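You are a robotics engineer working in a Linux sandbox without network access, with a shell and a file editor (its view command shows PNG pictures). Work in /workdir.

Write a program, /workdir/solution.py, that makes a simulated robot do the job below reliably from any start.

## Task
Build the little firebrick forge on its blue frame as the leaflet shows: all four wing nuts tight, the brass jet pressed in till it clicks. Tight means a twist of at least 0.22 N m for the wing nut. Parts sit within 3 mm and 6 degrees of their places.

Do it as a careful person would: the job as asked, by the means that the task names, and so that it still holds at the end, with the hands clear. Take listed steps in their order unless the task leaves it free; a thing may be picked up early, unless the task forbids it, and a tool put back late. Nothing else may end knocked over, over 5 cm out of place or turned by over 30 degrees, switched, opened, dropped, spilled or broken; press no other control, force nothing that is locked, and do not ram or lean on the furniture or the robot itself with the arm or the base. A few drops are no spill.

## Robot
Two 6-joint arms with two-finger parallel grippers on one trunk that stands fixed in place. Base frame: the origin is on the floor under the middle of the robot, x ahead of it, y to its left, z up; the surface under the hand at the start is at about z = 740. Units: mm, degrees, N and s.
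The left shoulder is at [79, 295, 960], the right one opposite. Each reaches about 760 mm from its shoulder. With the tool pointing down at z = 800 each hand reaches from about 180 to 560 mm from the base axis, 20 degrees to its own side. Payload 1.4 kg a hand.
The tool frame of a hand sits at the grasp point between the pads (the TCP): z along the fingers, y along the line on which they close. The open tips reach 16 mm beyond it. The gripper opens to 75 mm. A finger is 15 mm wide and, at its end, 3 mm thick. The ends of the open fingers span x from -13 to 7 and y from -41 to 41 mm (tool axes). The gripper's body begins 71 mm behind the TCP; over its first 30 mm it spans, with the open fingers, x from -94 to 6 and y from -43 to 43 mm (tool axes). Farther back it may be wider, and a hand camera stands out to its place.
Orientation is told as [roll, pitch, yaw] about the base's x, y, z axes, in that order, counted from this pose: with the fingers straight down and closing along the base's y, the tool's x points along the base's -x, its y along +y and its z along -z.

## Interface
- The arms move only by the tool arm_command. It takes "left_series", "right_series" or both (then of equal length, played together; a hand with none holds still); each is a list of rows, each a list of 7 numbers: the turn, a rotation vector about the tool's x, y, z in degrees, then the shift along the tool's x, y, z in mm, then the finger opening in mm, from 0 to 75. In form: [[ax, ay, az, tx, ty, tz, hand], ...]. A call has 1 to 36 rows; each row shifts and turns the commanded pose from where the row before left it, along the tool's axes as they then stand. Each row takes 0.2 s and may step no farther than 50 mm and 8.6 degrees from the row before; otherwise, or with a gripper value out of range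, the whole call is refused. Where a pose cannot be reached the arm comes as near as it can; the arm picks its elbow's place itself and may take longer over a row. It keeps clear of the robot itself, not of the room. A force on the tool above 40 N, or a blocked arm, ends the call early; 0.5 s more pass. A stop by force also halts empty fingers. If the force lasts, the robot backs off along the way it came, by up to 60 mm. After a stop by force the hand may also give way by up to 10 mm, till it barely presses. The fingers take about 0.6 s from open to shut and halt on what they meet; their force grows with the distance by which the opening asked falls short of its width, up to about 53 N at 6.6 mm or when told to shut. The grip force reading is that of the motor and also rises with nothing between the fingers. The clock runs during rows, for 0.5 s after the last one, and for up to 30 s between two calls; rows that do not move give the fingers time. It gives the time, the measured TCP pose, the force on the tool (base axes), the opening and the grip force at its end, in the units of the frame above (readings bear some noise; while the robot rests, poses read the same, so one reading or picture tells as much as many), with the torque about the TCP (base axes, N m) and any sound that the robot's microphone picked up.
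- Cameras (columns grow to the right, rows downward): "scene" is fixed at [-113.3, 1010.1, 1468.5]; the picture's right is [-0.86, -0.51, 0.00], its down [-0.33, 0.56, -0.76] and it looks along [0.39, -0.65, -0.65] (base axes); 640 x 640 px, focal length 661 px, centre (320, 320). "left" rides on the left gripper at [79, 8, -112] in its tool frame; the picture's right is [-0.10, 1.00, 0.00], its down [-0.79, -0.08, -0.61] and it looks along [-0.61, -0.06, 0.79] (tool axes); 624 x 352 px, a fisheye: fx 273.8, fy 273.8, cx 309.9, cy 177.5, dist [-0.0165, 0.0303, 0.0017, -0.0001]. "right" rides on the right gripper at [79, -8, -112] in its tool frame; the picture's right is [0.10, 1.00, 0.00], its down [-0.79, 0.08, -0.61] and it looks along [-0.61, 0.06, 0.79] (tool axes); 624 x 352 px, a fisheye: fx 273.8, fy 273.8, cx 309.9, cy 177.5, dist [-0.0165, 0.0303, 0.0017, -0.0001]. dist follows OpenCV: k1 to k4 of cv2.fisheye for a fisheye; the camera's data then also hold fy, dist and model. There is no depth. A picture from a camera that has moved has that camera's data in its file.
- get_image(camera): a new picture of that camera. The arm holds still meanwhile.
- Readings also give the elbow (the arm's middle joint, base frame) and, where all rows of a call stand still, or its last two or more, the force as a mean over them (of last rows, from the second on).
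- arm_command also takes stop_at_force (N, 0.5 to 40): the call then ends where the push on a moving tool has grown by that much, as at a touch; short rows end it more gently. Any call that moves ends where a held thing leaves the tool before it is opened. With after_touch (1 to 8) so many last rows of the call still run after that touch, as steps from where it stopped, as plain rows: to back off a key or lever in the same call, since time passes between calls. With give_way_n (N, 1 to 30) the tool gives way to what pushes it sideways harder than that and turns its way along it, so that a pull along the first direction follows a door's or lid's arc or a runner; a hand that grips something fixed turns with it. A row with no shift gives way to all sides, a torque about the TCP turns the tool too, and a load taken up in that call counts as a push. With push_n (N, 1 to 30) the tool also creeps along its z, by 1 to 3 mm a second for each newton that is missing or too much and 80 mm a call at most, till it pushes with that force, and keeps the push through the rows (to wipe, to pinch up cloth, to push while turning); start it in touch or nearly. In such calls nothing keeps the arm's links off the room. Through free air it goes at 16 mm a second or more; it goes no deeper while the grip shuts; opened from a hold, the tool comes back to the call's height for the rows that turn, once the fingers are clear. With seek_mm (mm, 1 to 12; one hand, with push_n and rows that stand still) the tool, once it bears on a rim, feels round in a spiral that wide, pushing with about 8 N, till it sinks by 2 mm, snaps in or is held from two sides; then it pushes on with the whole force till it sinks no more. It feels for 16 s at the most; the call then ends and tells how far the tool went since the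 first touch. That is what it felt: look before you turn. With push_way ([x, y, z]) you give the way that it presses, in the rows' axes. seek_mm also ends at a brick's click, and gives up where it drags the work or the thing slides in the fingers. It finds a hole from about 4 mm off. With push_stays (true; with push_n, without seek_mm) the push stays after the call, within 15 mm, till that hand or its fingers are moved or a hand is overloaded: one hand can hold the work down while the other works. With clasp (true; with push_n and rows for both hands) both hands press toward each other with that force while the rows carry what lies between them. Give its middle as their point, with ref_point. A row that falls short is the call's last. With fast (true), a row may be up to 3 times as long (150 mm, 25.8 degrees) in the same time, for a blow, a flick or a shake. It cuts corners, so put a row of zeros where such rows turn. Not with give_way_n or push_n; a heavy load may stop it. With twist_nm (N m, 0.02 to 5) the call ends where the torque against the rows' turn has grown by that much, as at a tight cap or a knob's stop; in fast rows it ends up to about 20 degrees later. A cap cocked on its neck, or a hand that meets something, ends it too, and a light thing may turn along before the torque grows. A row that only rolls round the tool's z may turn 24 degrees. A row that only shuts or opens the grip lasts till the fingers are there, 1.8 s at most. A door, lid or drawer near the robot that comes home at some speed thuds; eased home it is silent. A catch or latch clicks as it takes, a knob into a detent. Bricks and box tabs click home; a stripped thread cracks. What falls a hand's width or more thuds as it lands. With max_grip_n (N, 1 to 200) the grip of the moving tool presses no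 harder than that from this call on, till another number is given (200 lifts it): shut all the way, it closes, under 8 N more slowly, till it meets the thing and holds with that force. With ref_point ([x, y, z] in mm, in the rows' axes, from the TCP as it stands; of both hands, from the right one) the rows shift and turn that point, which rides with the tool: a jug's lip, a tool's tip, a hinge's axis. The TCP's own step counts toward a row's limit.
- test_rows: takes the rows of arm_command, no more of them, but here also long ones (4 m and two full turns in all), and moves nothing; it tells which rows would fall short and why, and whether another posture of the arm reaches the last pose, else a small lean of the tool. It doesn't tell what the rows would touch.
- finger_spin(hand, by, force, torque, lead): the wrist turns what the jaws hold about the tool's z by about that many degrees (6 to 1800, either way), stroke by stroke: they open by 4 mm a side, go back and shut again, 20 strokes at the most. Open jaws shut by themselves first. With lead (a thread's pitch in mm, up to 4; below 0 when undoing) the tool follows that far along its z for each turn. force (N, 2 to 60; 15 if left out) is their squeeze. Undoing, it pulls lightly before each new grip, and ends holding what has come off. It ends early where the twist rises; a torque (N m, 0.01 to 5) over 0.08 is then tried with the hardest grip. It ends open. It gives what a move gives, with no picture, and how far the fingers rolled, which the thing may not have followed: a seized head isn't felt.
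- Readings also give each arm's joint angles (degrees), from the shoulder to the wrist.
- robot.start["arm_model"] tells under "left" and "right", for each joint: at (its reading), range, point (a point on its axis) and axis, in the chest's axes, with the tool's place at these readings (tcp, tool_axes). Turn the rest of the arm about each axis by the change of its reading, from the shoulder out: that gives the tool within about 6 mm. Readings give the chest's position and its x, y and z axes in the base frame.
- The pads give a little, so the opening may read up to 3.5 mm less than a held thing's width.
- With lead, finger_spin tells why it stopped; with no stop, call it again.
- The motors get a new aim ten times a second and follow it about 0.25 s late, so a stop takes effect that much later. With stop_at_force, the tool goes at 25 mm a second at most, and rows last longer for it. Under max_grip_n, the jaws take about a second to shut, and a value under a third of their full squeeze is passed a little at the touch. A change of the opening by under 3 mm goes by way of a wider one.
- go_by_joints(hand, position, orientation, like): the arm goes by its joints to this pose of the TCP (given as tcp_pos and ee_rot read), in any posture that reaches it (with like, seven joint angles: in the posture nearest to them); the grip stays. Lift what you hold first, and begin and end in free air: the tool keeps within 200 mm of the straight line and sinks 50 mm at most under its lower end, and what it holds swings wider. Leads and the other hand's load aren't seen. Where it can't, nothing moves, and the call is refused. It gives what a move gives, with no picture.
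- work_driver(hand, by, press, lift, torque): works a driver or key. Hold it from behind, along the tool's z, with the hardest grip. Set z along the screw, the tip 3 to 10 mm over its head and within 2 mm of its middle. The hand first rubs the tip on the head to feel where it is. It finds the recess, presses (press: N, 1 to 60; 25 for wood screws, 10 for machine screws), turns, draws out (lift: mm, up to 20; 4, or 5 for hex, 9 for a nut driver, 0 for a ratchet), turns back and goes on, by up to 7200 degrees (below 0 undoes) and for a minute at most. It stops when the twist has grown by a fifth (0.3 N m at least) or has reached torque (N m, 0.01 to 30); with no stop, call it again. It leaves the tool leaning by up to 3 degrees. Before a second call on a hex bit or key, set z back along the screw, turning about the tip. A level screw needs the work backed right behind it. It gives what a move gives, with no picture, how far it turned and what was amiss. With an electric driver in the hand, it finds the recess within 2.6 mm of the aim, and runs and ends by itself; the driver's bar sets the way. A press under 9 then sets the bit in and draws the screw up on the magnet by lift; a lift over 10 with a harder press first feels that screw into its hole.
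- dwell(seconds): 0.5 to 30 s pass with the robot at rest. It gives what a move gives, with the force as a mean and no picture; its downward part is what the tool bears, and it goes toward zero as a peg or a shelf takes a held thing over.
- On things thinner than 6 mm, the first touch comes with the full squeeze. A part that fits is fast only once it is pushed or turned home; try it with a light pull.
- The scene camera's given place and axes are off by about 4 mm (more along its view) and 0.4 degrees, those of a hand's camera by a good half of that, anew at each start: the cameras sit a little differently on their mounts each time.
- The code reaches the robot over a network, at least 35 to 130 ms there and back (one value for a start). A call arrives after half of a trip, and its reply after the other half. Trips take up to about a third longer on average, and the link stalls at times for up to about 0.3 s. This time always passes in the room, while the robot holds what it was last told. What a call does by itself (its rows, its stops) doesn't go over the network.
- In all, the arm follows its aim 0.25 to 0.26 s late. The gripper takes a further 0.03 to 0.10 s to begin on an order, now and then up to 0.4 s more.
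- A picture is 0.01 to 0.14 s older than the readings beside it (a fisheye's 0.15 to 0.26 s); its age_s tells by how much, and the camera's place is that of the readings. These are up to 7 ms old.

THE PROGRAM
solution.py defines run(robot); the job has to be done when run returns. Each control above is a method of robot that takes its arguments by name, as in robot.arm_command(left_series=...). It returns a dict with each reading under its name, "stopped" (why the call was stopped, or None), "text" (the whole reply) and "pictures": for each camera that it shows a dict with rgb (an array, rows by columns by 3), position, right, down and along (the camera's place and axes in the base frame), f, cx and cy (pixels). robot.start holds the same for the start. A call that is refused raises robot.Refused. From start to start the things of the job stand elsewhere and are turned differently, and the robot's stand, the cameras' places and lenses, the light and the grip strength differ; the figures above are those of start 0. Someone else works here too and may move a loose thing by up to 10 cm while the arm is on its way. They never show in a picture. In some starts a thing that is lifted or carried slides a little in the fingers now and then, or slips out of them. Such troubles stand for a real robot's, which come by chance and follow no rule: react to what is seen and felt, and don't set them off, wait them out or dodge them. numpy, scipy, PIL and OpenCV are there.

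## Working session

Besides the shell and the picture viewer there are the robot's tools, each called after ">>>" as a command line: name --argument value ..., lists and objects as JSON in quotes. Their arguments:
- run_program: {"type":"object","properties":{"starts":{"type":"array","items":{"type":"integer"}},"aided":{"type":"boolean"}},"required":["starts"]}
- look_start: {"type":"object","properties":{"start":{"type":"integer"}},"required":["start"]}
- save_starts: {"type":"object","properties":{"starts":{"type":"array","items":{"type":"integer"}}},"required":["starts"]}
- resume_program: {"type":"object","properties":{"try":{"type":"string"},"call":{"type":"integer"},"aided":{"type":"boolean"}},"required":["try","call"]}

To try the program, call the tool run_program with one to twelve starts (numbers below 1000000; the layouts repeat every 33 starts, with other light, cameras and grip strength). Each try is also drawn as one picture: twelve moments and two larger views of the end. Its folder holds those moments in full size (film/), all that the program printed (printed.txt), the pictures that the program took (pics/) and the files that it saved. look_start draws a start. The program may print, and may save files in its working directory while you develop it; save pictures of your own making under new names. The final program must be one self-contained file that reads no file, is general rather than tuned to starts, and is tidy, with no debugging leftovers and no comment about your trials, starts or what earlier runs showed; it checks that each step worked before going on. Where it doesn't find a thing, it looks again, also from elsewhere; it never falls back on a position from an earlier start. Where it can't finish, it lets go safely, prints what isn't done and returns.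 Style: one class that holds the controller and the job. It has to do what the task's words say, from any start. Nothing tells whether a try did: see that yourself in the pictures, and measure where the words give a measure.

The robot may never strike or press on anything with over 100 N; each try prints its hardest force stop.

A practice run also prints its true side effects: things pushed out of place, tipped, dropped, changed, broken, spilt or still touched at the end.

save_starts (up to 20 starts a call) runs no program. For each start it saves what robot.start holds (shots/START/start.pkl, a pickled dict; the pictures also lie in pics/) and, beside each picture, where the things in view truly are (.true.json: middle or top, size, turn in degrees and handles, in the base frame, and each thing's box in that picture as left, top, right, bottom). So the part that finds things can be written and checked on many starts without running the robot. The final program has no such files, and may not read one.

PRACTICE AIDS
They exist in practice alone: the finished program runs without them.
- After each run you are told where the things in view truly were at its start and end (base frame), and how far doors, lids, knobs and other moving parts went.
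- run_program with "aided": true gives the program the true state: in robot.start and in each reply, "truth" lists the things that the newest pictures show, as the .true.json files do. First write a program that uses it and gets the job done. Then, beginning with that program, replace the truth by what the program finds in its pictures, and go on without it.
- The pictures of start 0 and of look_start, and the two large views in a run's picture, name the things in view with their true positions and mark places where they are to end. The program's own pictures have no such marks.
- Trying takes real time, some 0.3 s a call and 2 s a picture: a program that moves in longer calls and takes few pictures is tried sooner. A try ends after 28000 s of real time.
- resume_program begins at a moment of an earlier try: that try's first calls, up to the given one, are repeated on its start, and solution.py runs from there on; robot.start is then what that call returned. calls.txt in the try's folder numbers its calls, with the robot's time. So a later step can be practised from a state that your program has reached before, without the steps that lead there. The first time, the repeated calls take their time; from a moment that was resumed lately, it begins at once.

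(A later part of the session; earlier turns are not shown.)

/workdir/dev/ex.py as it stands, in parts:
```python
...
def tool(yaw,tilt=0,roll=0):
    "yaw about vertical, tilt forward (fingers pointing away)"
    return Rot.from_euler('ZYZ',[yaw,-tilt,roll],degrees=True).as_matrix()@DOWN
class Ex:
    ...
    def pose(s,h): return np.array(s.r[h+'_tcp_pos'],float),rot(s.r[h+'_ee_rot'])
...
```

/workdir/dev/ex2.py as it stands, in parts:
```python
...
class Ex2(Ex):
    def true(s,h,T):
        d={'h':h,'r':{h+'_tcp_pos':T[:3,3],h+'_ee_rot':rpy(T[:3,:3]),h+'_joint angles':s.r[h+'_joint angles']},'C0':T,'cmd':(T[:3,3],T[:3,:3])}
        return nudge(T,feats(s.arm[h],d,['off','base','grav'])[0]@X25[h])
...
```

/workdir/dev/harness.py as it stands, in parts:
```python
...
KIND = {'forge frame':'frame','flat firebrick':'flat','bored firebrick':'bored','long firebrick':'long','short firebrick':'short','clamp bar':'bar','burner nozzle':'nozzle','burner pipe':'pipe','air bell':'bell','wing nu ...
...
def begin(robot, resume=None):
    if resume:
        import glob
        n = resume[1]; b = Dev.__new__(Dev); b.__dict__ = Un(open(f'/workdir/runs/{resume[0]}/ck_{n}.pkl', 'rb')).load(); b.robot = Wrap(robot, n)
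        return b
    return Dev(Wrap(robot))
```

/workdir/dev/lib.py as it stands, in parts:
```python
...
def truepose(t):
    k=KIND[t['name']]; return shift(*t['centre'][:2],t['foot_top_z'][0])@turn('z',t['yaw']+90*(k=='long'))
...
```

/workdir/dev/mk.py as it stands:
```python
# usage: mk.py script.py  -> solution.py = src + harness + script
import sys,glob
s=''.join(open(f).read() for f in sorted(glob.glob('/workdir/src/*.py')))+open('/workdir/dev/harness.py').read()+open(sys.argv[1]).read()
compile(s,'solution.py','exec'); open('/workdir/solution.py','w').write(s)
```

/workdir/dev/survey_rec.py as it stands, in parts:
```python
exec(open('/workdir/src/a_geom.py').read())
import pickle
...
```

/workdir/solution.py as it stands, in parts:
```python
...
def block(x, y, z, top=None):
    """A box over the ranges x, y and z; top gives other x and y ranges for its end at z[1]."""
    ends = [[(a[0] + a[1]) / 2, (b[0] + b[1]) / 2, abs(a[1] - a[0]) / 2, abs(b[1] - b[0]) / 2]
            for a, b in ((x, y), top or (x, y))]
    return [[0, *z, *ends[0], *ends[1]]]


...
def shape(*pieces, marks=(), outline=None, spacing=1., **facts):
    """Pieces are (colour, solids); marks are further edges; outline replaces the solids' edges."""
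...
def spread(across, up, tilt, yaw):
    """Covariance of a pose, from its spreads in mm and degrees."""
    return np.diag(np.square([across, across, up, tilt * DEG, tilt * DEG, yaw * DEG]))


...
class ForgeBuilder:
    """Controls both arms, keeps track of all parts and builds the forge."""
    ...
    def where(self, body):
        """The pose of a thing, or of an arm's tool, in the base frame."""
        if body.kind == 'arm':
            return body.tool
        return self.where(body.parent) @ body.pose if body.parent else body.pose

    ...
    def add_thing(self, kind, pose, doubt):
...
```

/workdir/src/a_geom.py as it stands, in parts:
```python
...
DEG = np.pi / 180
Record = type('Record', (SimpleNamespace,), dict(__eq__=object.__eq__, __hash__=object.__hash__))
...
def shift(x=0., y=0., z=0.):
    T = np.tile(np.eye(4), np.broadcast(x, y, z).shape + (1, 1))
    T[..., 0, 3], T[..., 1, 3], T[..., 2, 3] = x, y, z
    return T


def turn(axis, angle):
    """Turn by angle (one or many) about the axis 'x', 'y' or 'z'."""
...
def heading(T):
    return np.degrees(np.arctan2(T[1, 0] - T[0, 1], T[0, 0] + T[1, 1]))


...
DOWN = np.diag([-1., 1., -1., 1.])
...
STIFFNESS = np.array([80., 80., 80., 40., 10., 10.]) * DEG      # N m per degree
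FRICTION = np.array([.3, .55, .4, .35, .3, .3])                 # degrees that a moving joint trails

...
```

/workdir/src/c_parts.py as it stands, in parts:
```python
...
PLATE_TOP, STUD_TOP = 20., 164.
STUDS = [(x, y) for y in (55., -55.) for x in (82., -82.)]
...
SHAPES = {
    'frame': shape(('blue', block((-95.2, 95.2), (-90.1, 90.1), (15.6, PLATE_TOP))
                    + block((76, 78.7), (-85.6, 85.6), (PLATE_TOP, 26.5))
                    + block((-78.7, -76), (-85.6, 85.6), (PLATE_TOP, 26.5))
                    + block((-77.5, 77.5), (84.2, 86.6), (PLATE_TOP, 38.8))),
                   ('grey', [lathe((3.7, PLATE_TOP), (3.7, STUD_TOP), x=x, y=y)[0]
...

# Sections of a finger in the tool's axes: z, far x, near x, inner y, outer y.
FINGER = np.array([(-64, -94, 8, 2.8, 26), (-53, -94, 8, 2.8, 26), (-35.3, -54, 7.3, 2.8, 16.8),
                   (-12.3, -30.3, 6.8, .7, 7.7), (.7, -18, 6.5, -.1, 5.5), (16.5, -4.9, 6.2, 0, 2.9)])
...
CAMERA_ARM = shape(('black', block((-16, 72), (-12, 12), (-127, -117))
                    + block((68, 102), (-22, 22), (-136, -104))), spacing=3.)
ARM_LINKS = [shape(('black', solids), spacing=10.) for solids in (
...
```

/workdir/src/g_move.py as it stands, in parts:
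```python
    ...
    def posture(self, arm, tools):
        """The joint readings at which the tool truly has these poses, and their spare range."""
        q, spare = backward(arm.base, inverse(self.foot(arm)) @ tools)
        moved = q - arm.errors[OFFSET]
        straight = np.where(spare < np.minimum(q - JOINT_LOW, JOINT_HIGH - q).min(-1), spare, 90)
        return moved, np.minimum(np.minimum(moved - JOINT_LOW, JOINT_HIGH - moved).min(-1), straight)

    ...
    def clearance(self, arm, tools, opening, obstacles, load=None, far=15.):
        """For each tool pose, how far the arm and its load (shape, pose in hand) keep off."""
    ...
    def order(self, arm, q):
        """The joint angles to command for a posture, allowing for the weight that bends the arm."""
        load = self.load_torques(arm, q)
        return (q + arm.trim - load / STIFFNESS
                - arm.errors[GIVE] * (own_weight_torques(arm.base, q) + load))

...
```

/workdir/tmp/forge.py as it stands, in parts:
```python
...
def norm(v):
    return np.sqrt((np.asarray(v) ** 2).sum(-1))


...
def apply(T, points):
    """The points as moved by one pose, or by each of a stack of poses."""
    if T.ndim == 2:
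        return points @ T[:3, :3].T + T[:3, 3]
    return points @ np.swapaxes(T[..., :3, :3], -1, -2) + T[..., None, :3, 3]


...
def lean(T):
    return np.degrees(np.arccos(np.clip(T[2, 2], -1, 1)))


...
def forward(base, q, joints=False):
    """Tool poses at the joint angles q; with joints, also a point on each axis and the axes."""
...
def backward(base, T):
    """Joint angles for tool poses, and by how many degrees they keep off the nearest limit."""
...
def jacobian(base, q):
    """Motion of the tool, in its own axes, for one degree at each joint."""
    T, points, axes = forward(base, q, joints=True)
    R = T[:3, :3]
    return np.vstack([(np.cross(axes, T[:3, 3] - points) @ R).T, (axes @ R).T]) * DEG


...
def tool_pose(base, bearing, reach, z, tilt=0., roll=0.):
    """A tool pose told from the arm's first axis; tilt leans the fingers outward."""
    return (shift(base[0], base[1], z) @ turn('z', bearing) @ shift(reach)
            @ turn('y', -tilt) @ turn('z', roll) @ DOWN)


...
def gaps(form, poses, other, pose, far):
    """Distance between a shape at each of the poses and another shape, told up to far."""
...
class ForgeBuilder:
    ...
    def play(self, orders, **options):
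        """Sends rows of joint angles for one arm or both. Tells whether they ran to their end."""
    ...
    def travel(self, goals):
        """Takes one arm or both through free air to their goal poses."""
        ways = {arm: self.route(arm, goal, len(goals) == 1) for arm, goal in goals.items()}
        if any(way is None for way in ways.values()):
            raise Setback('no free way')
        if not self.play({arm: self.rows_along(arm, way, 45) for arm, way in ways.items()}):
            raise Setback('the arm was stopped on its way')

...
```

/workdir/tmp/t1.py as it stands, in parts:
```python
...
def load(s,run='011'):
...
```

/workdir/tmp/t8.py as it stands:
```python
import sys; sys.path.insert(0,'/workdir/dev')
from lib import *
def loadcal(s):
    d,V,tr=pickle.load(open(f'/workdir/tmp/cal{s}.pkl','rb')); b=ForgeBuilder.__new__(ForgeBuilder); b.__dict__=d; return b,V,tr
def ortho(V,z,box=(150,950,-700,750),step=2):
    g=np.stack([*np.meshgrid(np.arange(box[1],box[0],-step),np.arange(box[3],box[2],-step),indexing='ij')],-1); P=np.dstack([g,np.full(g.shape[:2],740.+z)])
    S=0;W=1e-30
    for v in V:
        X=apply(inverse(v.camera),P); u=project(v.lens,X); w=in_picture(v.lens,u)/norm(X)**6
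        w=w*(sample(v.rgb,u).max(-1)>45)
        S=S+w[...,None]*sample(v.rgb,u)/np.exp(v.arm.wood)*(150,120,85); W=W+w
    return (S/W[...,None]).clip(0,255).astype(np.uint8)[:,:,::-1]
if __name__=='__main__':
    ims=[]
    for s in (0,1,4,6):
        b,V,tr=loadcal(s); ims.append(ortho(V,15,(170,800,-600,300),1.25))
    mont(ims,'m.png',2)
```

View /workdir/tmp/m.png

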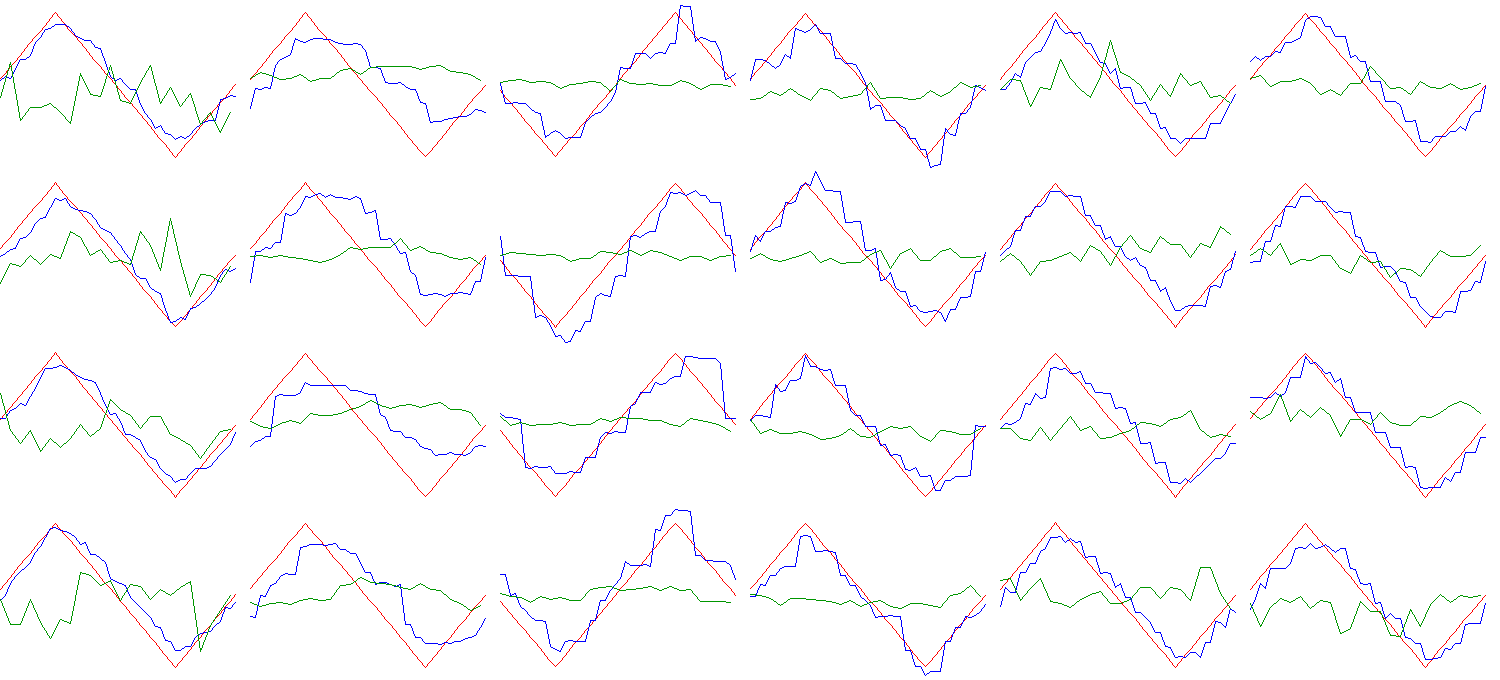

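```bash
cd /workdir; head -5 runs/014_start4/calls.txt | cut -c1-120; grep CHECK runs/014_start4/log.txt; sed -n 19,23p runs/014_start4/calls.txt | cut -c1-100; ls runs/014_start4; cat > dev/x_fine.py <<'E'
def run(robot):
    b=begin(robot,('014_start4',21))
    b.travel({a:tool_pose(a.base,-15*a.side,430,950,15,0) for a in b.arms})
    q0={a:backward(a.base,a.aim)[0] for a in b.arms}; rng=np.random.default_rng(1); A=np.array([.4,.7,-.6,.6,.5,.5]); pat=[1.6,-1.3,1,-.7,.4,0]
    def err(a,q): return (forward(a.base,q)-forward(a.base,a.q))[:3,3]
    for name,shake,gain,wrist in (('A',0,1,0),('B',0,.6,0),('C',1,1.5,0),('F',1,1.3,1),('G',1,2.2,1),('H',0,1.,1),('D',2,.6,0)):
        E=[]
        for k in range(5):
            q={a:q0[a]+rng.uniform(-2,2,6) for a in b.arms}; cur=lambda a:backward(a.base,a.aim)[0]
            b.play({a:np.vstack([np.linspace(cur(a),q[a],4)[1:]]+([q[a]+np.outer(pat,A)] if shake else [])) for a in b.arms}); e=[[err(a,q[a]) for a in b.arms]]
            for i in range(5):
                o={}
                for a in b.arms:
                    d=q[a]-a.q
                    if wrist:
                        J=(forward(a.base,a.q)[:3,:3]@jacobian(a.base,a.q)[:3])[:2,3:5]; d=np.r_[0,0,0,np.linalg.solve(J,err(a,q[a])[:2]),0]
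                    d=d*gain if gain<=1 else d+np.clip((gain-1)*d,-.2,.2)
                    o[a]=cur(a)+d+np.outer(pat if shake==2 else [0],A)
                b.play(o); e.append([err(a,q[a]) for a in b.arms])
            E+=list(np.swapaxes(e,0,1))
        E=np.array(E); h=norm(E[...,:2]); print(name,'median',np.median(h,0).round(2).tolist(),'best so far<.4',(np.minimum.accumulate(h,1)<.4).mean(0),'z',np.sqrt((E[...,2]**2).mean(0)))
E
python dev/mk.py dev/x_fine.py
```

```text
1 2.0 s arm_command
2 2.1 s get_image
3 2.3 s get_image
4 5.4 s arm_command
5 5.5 s get_image
[21 22] CHECKPOINT survey
19 21.8 s arm_command
20 21.9 s get_image
21 22.0 s get_image
22 43.7 s arm_command
23 44.5 s arm_command
calls.txt
ck_21.pkl
film
film.png
fric.pkl
log.txt
pics
printed.txt
seen.pkl
solution.py
```

>>> resume_program --try "014_start4" --call 21 --aided true

```text
start 4: the program ran to its end; ended at 264 s after 211 calls; force stops 0; side effects: none; picture: runs/015_start4/film.png
truly, at the start (base frame, mm): forge frame middle [494.0, -2.0, 822.0], turned -1.0 degrees; flat firebrick middle [327.0, 167.0, 756.0], turned 3.0 degrees; flat firebrick middle [507.0, 149.0, 756.0], turned 0.0 degrees; flat firebrick middle [363.0, 288.0, 756.0], turned 23.0 degrees; flat firebrick middle [581.0, 283.0, 756.0], turned -6.0 degrees; flat firebrick middle [399.0, 487.0, 756.0], turned -16.0 degrees; bored firebrick middle [554.0, 451.0, 756.0], turned -67.0 degrees; long firebrick middle [514.0, -163.0, 768.0], turned -103.0 degrees; clamp bar middle [273.0, 20.0, 745.0], turned -85.0 degrees; long firebrick middle [449.0, -304.0, 768.0], turned 180.0 degrees; clamp bar middle [333.0, 14.0, 745.0], turned 93.0 degrees; short firebrick middle [610.0, -454.0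, 768.0], turned 101.0 degrees; burner nozzle middle [667.0, -98.0, 763.0], turned -112.0 degrees; burner pipe middle [375.0, -182.0, 796.0], turned -73.0 degrees; air bell middle [664.0, -217.0, 765.0], turned 135.0 degrees; wing nut middle [608.0, -302.0, 749.0], turned -160.0 degrees
truly, at the end (base frame, mm): forge frame middle [494.0, -2.0, 822.0], turned -1.0 degrees; flat firebrick middle [327.0, 167.0, 756.0], turned 3.0 degrees; flat firebrick middle [507.0, 149.0, 756.0], turned 0.0 degrees; flat firebrick middle [363.0, 288.0, 756.0], turned 23.0 degrees; flat firebrick middle [581.0, 283.0, 756.0], turned -6.0 degrees; flat firebrick middle [399.0, 487.0, 756.0], turned -16.0 degrees; bored firebrick middle [554.0, 451.0, 756.0], turned -67.0 degrees; long firebrick middle [514.0, -163.0, 768.0], turned -103.0 degrees; clamp bar middle [273.0, 20.0, 745.0], turned -85.0 degrees; long firebrick middle [449.0, -304.0, 768.0], turned 180.0 degrees; clamp bar middle [333.0, 14.0, 745.0], turned 93.0 degrees; short firebrick middle [610.0, -454.0, 768.0], turned 101.0 degrees; burner nozzle middle [667.0, -98.0, 763.0], turned -112.0 degrees; burner pipe middle [375.0, -182.0, 796.0], turned -73.0 degrees; air bell middle [664.0, -217.0, 765.0], turned 135.0 degrees; wing nut middle [608.0, -302.0, 749.0], turned -160.0 degrees
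A median [2.12, 0.79, 0.67, 1.24, 0.79, 0.9] best so far<.4 [0.  0.2 0.2 0.3 0.5 0.6] z [4.1 1.8 0.9 1.4 1.3 2. ]
B median [2.31, 0.99, 0.73, 0.94, 0.7, 0.68] best so far<.4 [0.  0.2 0.2 0.2 0.5 0.5] z [6.5 2.8 1.5 1.8 1.7 1.7]
C median [1.3, 0.6, 0.82, 0.98, 0.67, 0.94] best so far<.4 [0.2 0.5 0.5 0.5 0.6 0.7] z [2.4 1.6 1.3 1.5 2.  2.6]
F median [1.04, 0.72, 0.45, 0.38, 0.41, 0.39] best so far<.4 [0.  0.2 0.4 0.6 0.6 0.8] z [2.2 1.9 1.6 2.2 2.  2.2]
G median [0.68, 0.62, 0.51, 0.67, 0.51, 0.52] best so far<.4 [0.2 0.5 0.5 0.6 0.6 0.7] z [1.6 2.  1.9 1.9 2.1 1.9]
H median [1.28, 0.5, 0.64, 0.59, 0.89, 0.87] best so far<.4 [0.1 0.4 0.5 0.5 0.6 0.6] z [5.2 4.  3.9 3.9 3.8 3.8]
D median [0.91, 1.3, 0.92, 0.72, 0.4, 1.03] best so far<.4 [0.2 0.4 0.5 0.6 0.8 0.8] z [2.  1.  1.4 1.2 1.1 1.5]
```

```bash
cd /workdir
python - <<'E'
p='/workdir/src/c_parts.py'; s=open(p).read()
s=s.replace("block((68, 102), (-22, 22), (-136, -104))","block((71, 99), (-19, 19), (-134, -106))")
s=s.replace("\n# Sections of a finger",'''
# Places in the frame's axes, in the leaflet's order. The gap leaves room for a finger beside a
# brick, which is then pushed home.
WALL_FOOT, ROOF_FOOT, ROOF_TOP, BAR_TOP = 52., 109., 141., 151.
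STEPS = [Record(kind=kind, pose=shift(x, y, z) @ turn('z', 90 * (kind == 'long')), gap=gap)
         for kind, x, y, z, gap in (
    ('flat', 0, 55.3, PLATE_TOP, 0), ('flat', 0, 0, PLATE_TOP, -10), ('flat', 0, -55.3, PLATE_TOP, -10),
    ('long', 56, 0, WALL_FOOT, 0), ('long', -56, 0, WALL_FOOT, 0), ('short', 0, 63.5, WALL_FOOT, 0),
    ('bored', 0, 0, ROOF_FOOT, 0), ('flat', 0, 55.3, ROOF_FOOT, 10), ('flat', 0, -55.3, ROOF_FOOT, -10),
    ('bar', 0, 55, ROOF_TOP, 0), ('bar', 0, -55, ROOF_TOP, 0),
    *[('nut', x, y, BAR_TOP, 0) for x, y in STUDS],
    ('nozzle', 0, 0, 115.3, 0), ('pipe', 0, 0, 144, 0), ('bell', 0, 0, 209, 0), ('jet', 0, 0, 247, 0))]

# Sections of a finger''')
s+='''
FINGERTIP = np.array([.6, 0, 16.5])


def holds(width, heights, tilts, alongs=(0,)):
    """Ways to hold a part: where the fingertips are on it, and how the hand leans."""
    height, tilt, along = np.array(list(itertools.product(heights, tilts, alongs)), float).T
    poses = (shift(along, 0, height + 5.6 * np.abs(np.sin(tilt * DEG))) @ turn('y', -tilt) @ DOWN
             @ shift(*-FINGERTIP))
    return Record(width=width, poses=poses,
                  merits=-((tilt - 15) / 22) ** 2 - (along / 25) ** 2 - (height - heights[0]) / 4)


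BRICK_TILTS, BRICK_SPOTS = range(-24, 49, 8), range(-48, 49, 12)
ROUND_TILTS = (0, 10, 20, 28, 36, 44, 52, 60, 68)
HOLDS = {
    'flat': holds(55, (16, 21.5), BRICK_TILTS, BRICK_SPOTS),
    'bored': holds(55, (16,), BRICK_TILTS, BRICK_SPOTS),
    'long': holds(38, (35, 43), BRICK_TILTS, BRICK_SPOTS),
    'short': holds(38, (36, 42), BRICK_TILTS, (-12, 0, 12)),
    'bar': holds(24.7, (2.2,), range(-16, 33, 8)),
    'nut': holds(14, (2,), (14, 22, 30, 40)),
    'nozzle': holds(28, (32,), ROUND_TILTS),
    'pipe': holds(21, (55,), ROUND_TILTS),
    'bell': holds(49.8, (33,), ROUND_TILTS),
    'jet': holds(15, (15.5,), ROUND_TILTS),
}
'''
open(p,'w').write(s)
p='/workdir/src/a_geom.py'; s=open(p).read()
s=s.replace("np.array([.3, .55, .4, .35, .3, .3])  ","np.array([.22, .65, .33, .27, .33, .28])")
open(p,'w').write(s)
E
cat > src/h_plan.py <<'E'

    # ------------------------------------------------------------ choosing holds

    def merits(self, arm, tools, rise, opening, obstacles, least=1.5):
        """How good each tool pose is to come down to from that far above; -inf if it won't do."""
        ups = np.array([0, min(14, rise / 2), rise / 2, rise])
        stack = shift(z=ups)[:, None] @ tools
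        q, spare = self.posture(arm, stack)
        spare, room = spare.min(0), np.full(len(tools), 9.)
        for poses in stack:
            live = (spare > 1) & (room > least)
            if live.any():
                room[live] = np.minimum(room[live], self.clearance(arm, poses[live], opening,
                                                                   obstacles, far=9.))
        merit = (room + .3 * np.minimum(spare, 12)
                 - (q[0, :, 4] / 35) ** 2 - (q[0, :, 5] / 110) ** 2)
        return np.where((spare > 1) & (room > least), merit, -np.inf)

    def options(self, arm, kind, pose, rise, slack, but=(), wanted=True):
        """For each hold of a part at this pose, the merit and the tool pose of the best heading."""
        hold = HOLDS[kind]
        headings = np.arange(0, 360, SHAPES[kind].period or 20)
        tools = (pose @ turn('z', headings))[:, None] @ hold.poses
        wanted = np.broadcast_to(wanted, tools.shape[:2])
        merit = np.full(tools.shape[:2], -np.inf)
        merit[wanted] = self.merits(arm, tools[wanted], rise, hold.width + slack,
                                    self.obstacles(arm, but, partner=False))
        return merit.max(0), tools[merit.argmax(0), np.arange(len(hold.poses))]
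E
cat > tmp/t19.py <<'E'
from t8 import *
import json,glob
def world(s):
    st=pickle.load(open(f'/workdir/shots/{s}/start.pkl','rb')); b=ForgeBuilder(Record(start=st))
    d=json.load(open(glob.glob(f'/workdir/shots/{s}/**/*scene.true.json',recursive=True)[0])); d=d if isinstance(d,list) else d['things']
    for t in d: b.add_thing(KIND[t['name']],truepose(t),spread(.4,.05,.03,.4))
    b.table=Record(front=175,back=1000,right=min(-490,min(t.pose[1,3] for t in b.things)-130),left=800)
    return b
if __name__=='__main__':
  if sys.argv[1]=='pick':
    t0=time.time()
    for s in range(33):
        b=world(s); o=[]
        for t in b.things[1:]:
            m=[b.options(a,t.kind,t.pose,40,14,[t])[0] for a in b.arms]
            if np.max(m)==-np.inf: o.append(f'{t.kind} {t.pose[:2,3]} {heading(t.pose):.0f};')
        f=b.things[0].pose; print(s,f[:2,3],'%.0f'%heading(f),*o)
    print(time.time()-t0)
  else:
    b=world(0)
    for yaw in (-90,-45,0):
      for x in (340,380,420,460):
        row=[]
        for y in (0,60,120):
            b.things=[]; F=shift(x,y,740)@turn('z',yaw); b.add_thing('frame',F,spread(1,1,1,1)); o=''
            for st in STEPS:
                P=F@shift(y=st.gap)@st.pose; rise=max(170-st.pose[2,3],35)
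                m=[(b.options(a,st.kind,P,rise,4)[0]+HOLDS[st.kind].merits).max() for a in b.arms]
                o+='.lrB'[int(m[0]>-99)+2*int(m[1]>-99)]
                b.add_thing(st.kind,F@st.pose,spread(1,1,1,1))
            row.append(' '.join([o[:3],o[3:6],o[6:9],o[9:11],o[11:15],o[15:]]))
        print(yaw,x,' | '.join(row))
E
cd tmp; python t8.py >/dev/null; python t19.py pick > o1.txt 2>&1 & python t19.py site > o2.txt 2>&1; wait; cat o1.txt o2.txt
```

```text
0 [450. 185.] -97 short [666.  16.] 56; nut [513.  49.] -1;
1 [479. -22.] -94 flat [668.   4.] 91; short [ 753. -292.] -130;
2 [476. 150.] -94
3 [494. 139.] -95 long [ 653. -103.] 130;
4 [494.  -2.] -1
5 [480. 174.] 91 nut [ 224. -208.] 15;
6 [485.  -1.] -87
7 [450.  94.] -97 long [ 642. -341.] 101;
8 [488.  68.] -91 long [ 655. -251.] -58; short [664. -29.] 3;
9 [451.   1.] -79
10 [524. 179.] -92
11 [607.  24.] -170 bored [659. 438.] -108; long [ 740. -239.] -132;
12 [447.  22.] -98 nut [ 264. -329.] 2;
13 [526.  31.] -78 long [ 684. -283.] -116;
14 [433. 135.] -89 short [ 724. -140.] 54;
15 [500.  62.] -80
16 [478. 192.] -172 long [ 622. -221.] 99;
17 [477. 104.] 169
18 [434.  -9.] -93
19 [446.  73.] 104
20 [529. -31.] 146
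21 [532.  56.] -89 long [691. 113.] 86; short [675. -99.] -38;
22 [501.  41.] -4 short [ 711. -138.] 68;
23 [507. -14.] 80
24 [582.  36.] -106 short [ 718. -339.] 46;
25 [485.  70.] -90 long [708.  36.] 111; long [ 711. -210.] 108;
26 [425. 144.] -89
27 [476. 149.] -91
28 [374. -13.] -91
29 [494. -15.] -84
30 [469. 147.] -84
31 [440. 180.] -102 bored [592. 574.] 96;
32 [479.  63.] -92 flat [666.  22.] 36;
42.92424535751343
-90 340 BBB BBB BBB BB BBBB BBBB | BBB BBB BBB BB BBBB BBBB | BBB BlB BBB BB BlBB BBBB
-90 380 BBB BBB BBB BB BBBB BBBB | BBB BBB BBB BB BBBB BBBB | lBB BlB BBB lB BlBB BBBB
-90 420 BBB BBB BBB BB BBBB BBBB | lBB BlB BBB BB BlBB BBBB | lBB Bll BBB lB BlBB BBBB
-90 460 BBB BBB BBB BB rlBB BBBB | BBB Bll BBB lB BlBB BBBB | lBl Bll BlB lB llBl BBBB
-45 340 BBB rBl BBB BB BBBB BBBB | lBB BBl BlB lB llBB BBBB | lBB BBl BlB lB llBB BBBB
-45 380 lBB rBl BlB lB llBB BBBB | lBB BBl BlB lB llBB BBBB | llB BBl llB lB lllB BBBB
-45 420 lBB rBl BlB lB llBB BBBB | llB rBl llB lB llBB BBBB | lll BBl lll ll llll BBBB
-45 460 lBB rBl llB lB llBB BBBB | llB rBl llB ll llBl BBBB | lll BBl lll ll llll BBBB
0 340 BBB BBB BBB BB BBBB BBBB | BBB BBB BBB BB BBBB BBBB | lBB BBl BBB lB lBBB BBBB
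0 380 BBB BBB BBB BB BBBB BBBB | BBB BBB BBB BB BBBB BBBB | BBB lBl BBB lB lBBB BBBB
0 420 BBB BBB BBB BB BBBB BBBB | lBB lBB BBB BB lBBB BBBB | lBB lBl BlB lB llBB BBBB
0 460 BBB .BB BBB BB lBrB BBBB | lBB lBB BBB lB lBBB BBBB | lBB lBl BlB lB lllB BBBB
```

```bash
cd /workdir; python - <<'E'
p='/workdir/src/c_parts.py'; s=open(p).read()
s=s.replace("range(-24, 49, 8), range(-48, 49, 12)","range(-26, 65, 9), (-64, -48, -36, -24, -12, 0, 16, 32)")
s=s.replace("BRICK_TILTS, (-12, 0, 12))","BRICK_TILTS, (-22, -11, 0, 12))").replace("(14, 22, 30, 40)","(-14, -6, 4, 14, 22, 30, 40)")
open(p,'w').write(s)
p='/workdir/src/h_plan.py'; s=open(p).read()
s+='''
    def askew(self, arm, thing):
        """A hold on a far brick that the closing fingers have to turn first: merit, hold, tool."""
        hold, form, pose = HOLDS[thing.kind], SHAPES[thing.kind], self.where(thing)
        tips = apply(hold.poses, FINGERTIP[None])[:, 0]
        obstacles = self.obstacles(arm, [thing], partner=False)
        for angle in (10, -10, 20, -20, 28, -28, 35, -35, 42, -42):
            turns = shift(*tips.T) @ turn('z', angle) @ shift(*-tips.T)
            turned = np.vstack([pose @ turn('z', flip) @ turns for flip in (0, 180)])
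            tools = turned @ np.vstack([hold.poses] * 2)
            merit = self.merits(arm, tools, 32, 75, obstacles + [(form, pose)])
            for other in obstacles[2:]:
                merit[gaps(form, turned, *other, 3.) < 2] -= 50
            merit += np.tile(hold.merits, 2)
            if merit.max() > -np.inf:
                yield merit.max() - abs(angle) / 5, merit.argmax() % len(tips), tools[merit.argmax()], angle
'''
open(p,'w').write(s)
s=open('/workdir/tmp/t19.py').read()
s=s.replace("o.append(f'{t.kind} {t.pose[:2,3]} {heading(t.pose):.0f};')","""
                c=[x for a in b.arms for x in b.askew(a,t)]; x=max(c,key=lambda x:x[0]) if c else None
                o.append(f'{t.kind} {t.pose[:2,3]} {heading(t.pose):.0f} -> '+(f'm{x[0]:.0f} skew{x[3]} tilt{180-lean(x[2]):.0f} al{apply(HOLDS[t.kind].poses[x[1]],FINGERTIP)[0]:.0f};' if c else 'NONE;'))""").replace("range(33)","eval(sys.argv[2])")
open('/workdir/tmp/t19.py','w').write(s)
E
cd tmp; python t8.py >/dev/null; python t19.py pick 0,1,3,5,7,8,11,12 > o1.txt 2>&1 & python t19.py pick 13,14,16,21,22,24,25,31,32 > o2.txt 2>&1; wait; cat o1.txt o2.txt
```

```text
0 [450. 185.] -97 nut [513.  49.] -1 -> NONE;
1 [479. -22.] -94 flat [668.   4.] 91 -> m-10 skew20 tilt55 al-64; short [ 753. -292.] -130 -> m3 skew-28 tilt55 al-11;
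3 [494. 139.] -95 long [ 653. -103.] 130 -> m2 skew20 tilt46 al-48;
5 [480. 174.] 91
7 [450.  94.] -97 long [ 642. -341.] 101 -> m4 skew20 tilt37 al0;
8 [488.  68.] -91 long [ 655. -251.] -58 -> m6 skew20 tilt37 al-24; short [664. -29.] 3 -> m6 skew20 tilt46 al-11;
11 [607.  24.] -170 bored [659. 438.] -108 -> m1 skew-10 tilt37 al-36;
12 [447.  22.] -98 nut [ 264. -329.] 2 -> m1 skew-20 tilt4 al0;
14.111116647720337
13 [526.  31.] -78 long [ 684. -283.] -116 -> m4 skew-10 tilt55 al0;
14 [433. 135.] -89
16 [478. 192.] -172 long [ 622. -221.] 99 -> m1 skew20 tilt46 al16;
21 [532.  56.] -89 long [691. 113.] 86 -> m-12 skew-28 tilt64 al-64; short [675. -99.] -38 -> m3 skew20 tilt46 al-11;
22 [501.  41.] -4 short [ 711. -138.] 68 -> m4 skew-20 tilt55 al-11;
24 [582.  36.] -106 short [ 718. -339.] 46 -> m4 skew-28 tilt46 al-11;
25 [485.  70.] -90 long [708.  36.] 111 -> m-7 skew10 tilt55 al-48; long [ 711. -210.] 108 -> m-10 skew42 tilt55 al-64;
31 [440. 180.] -102 bored [592. 574.] 96 -> m-2 skew-20 tilt37 al0;
32 [479.  63.] -92 flat [666.  22.] 36 -> m-3 skew10 tilt37 al-48;
14.558807134628296
```

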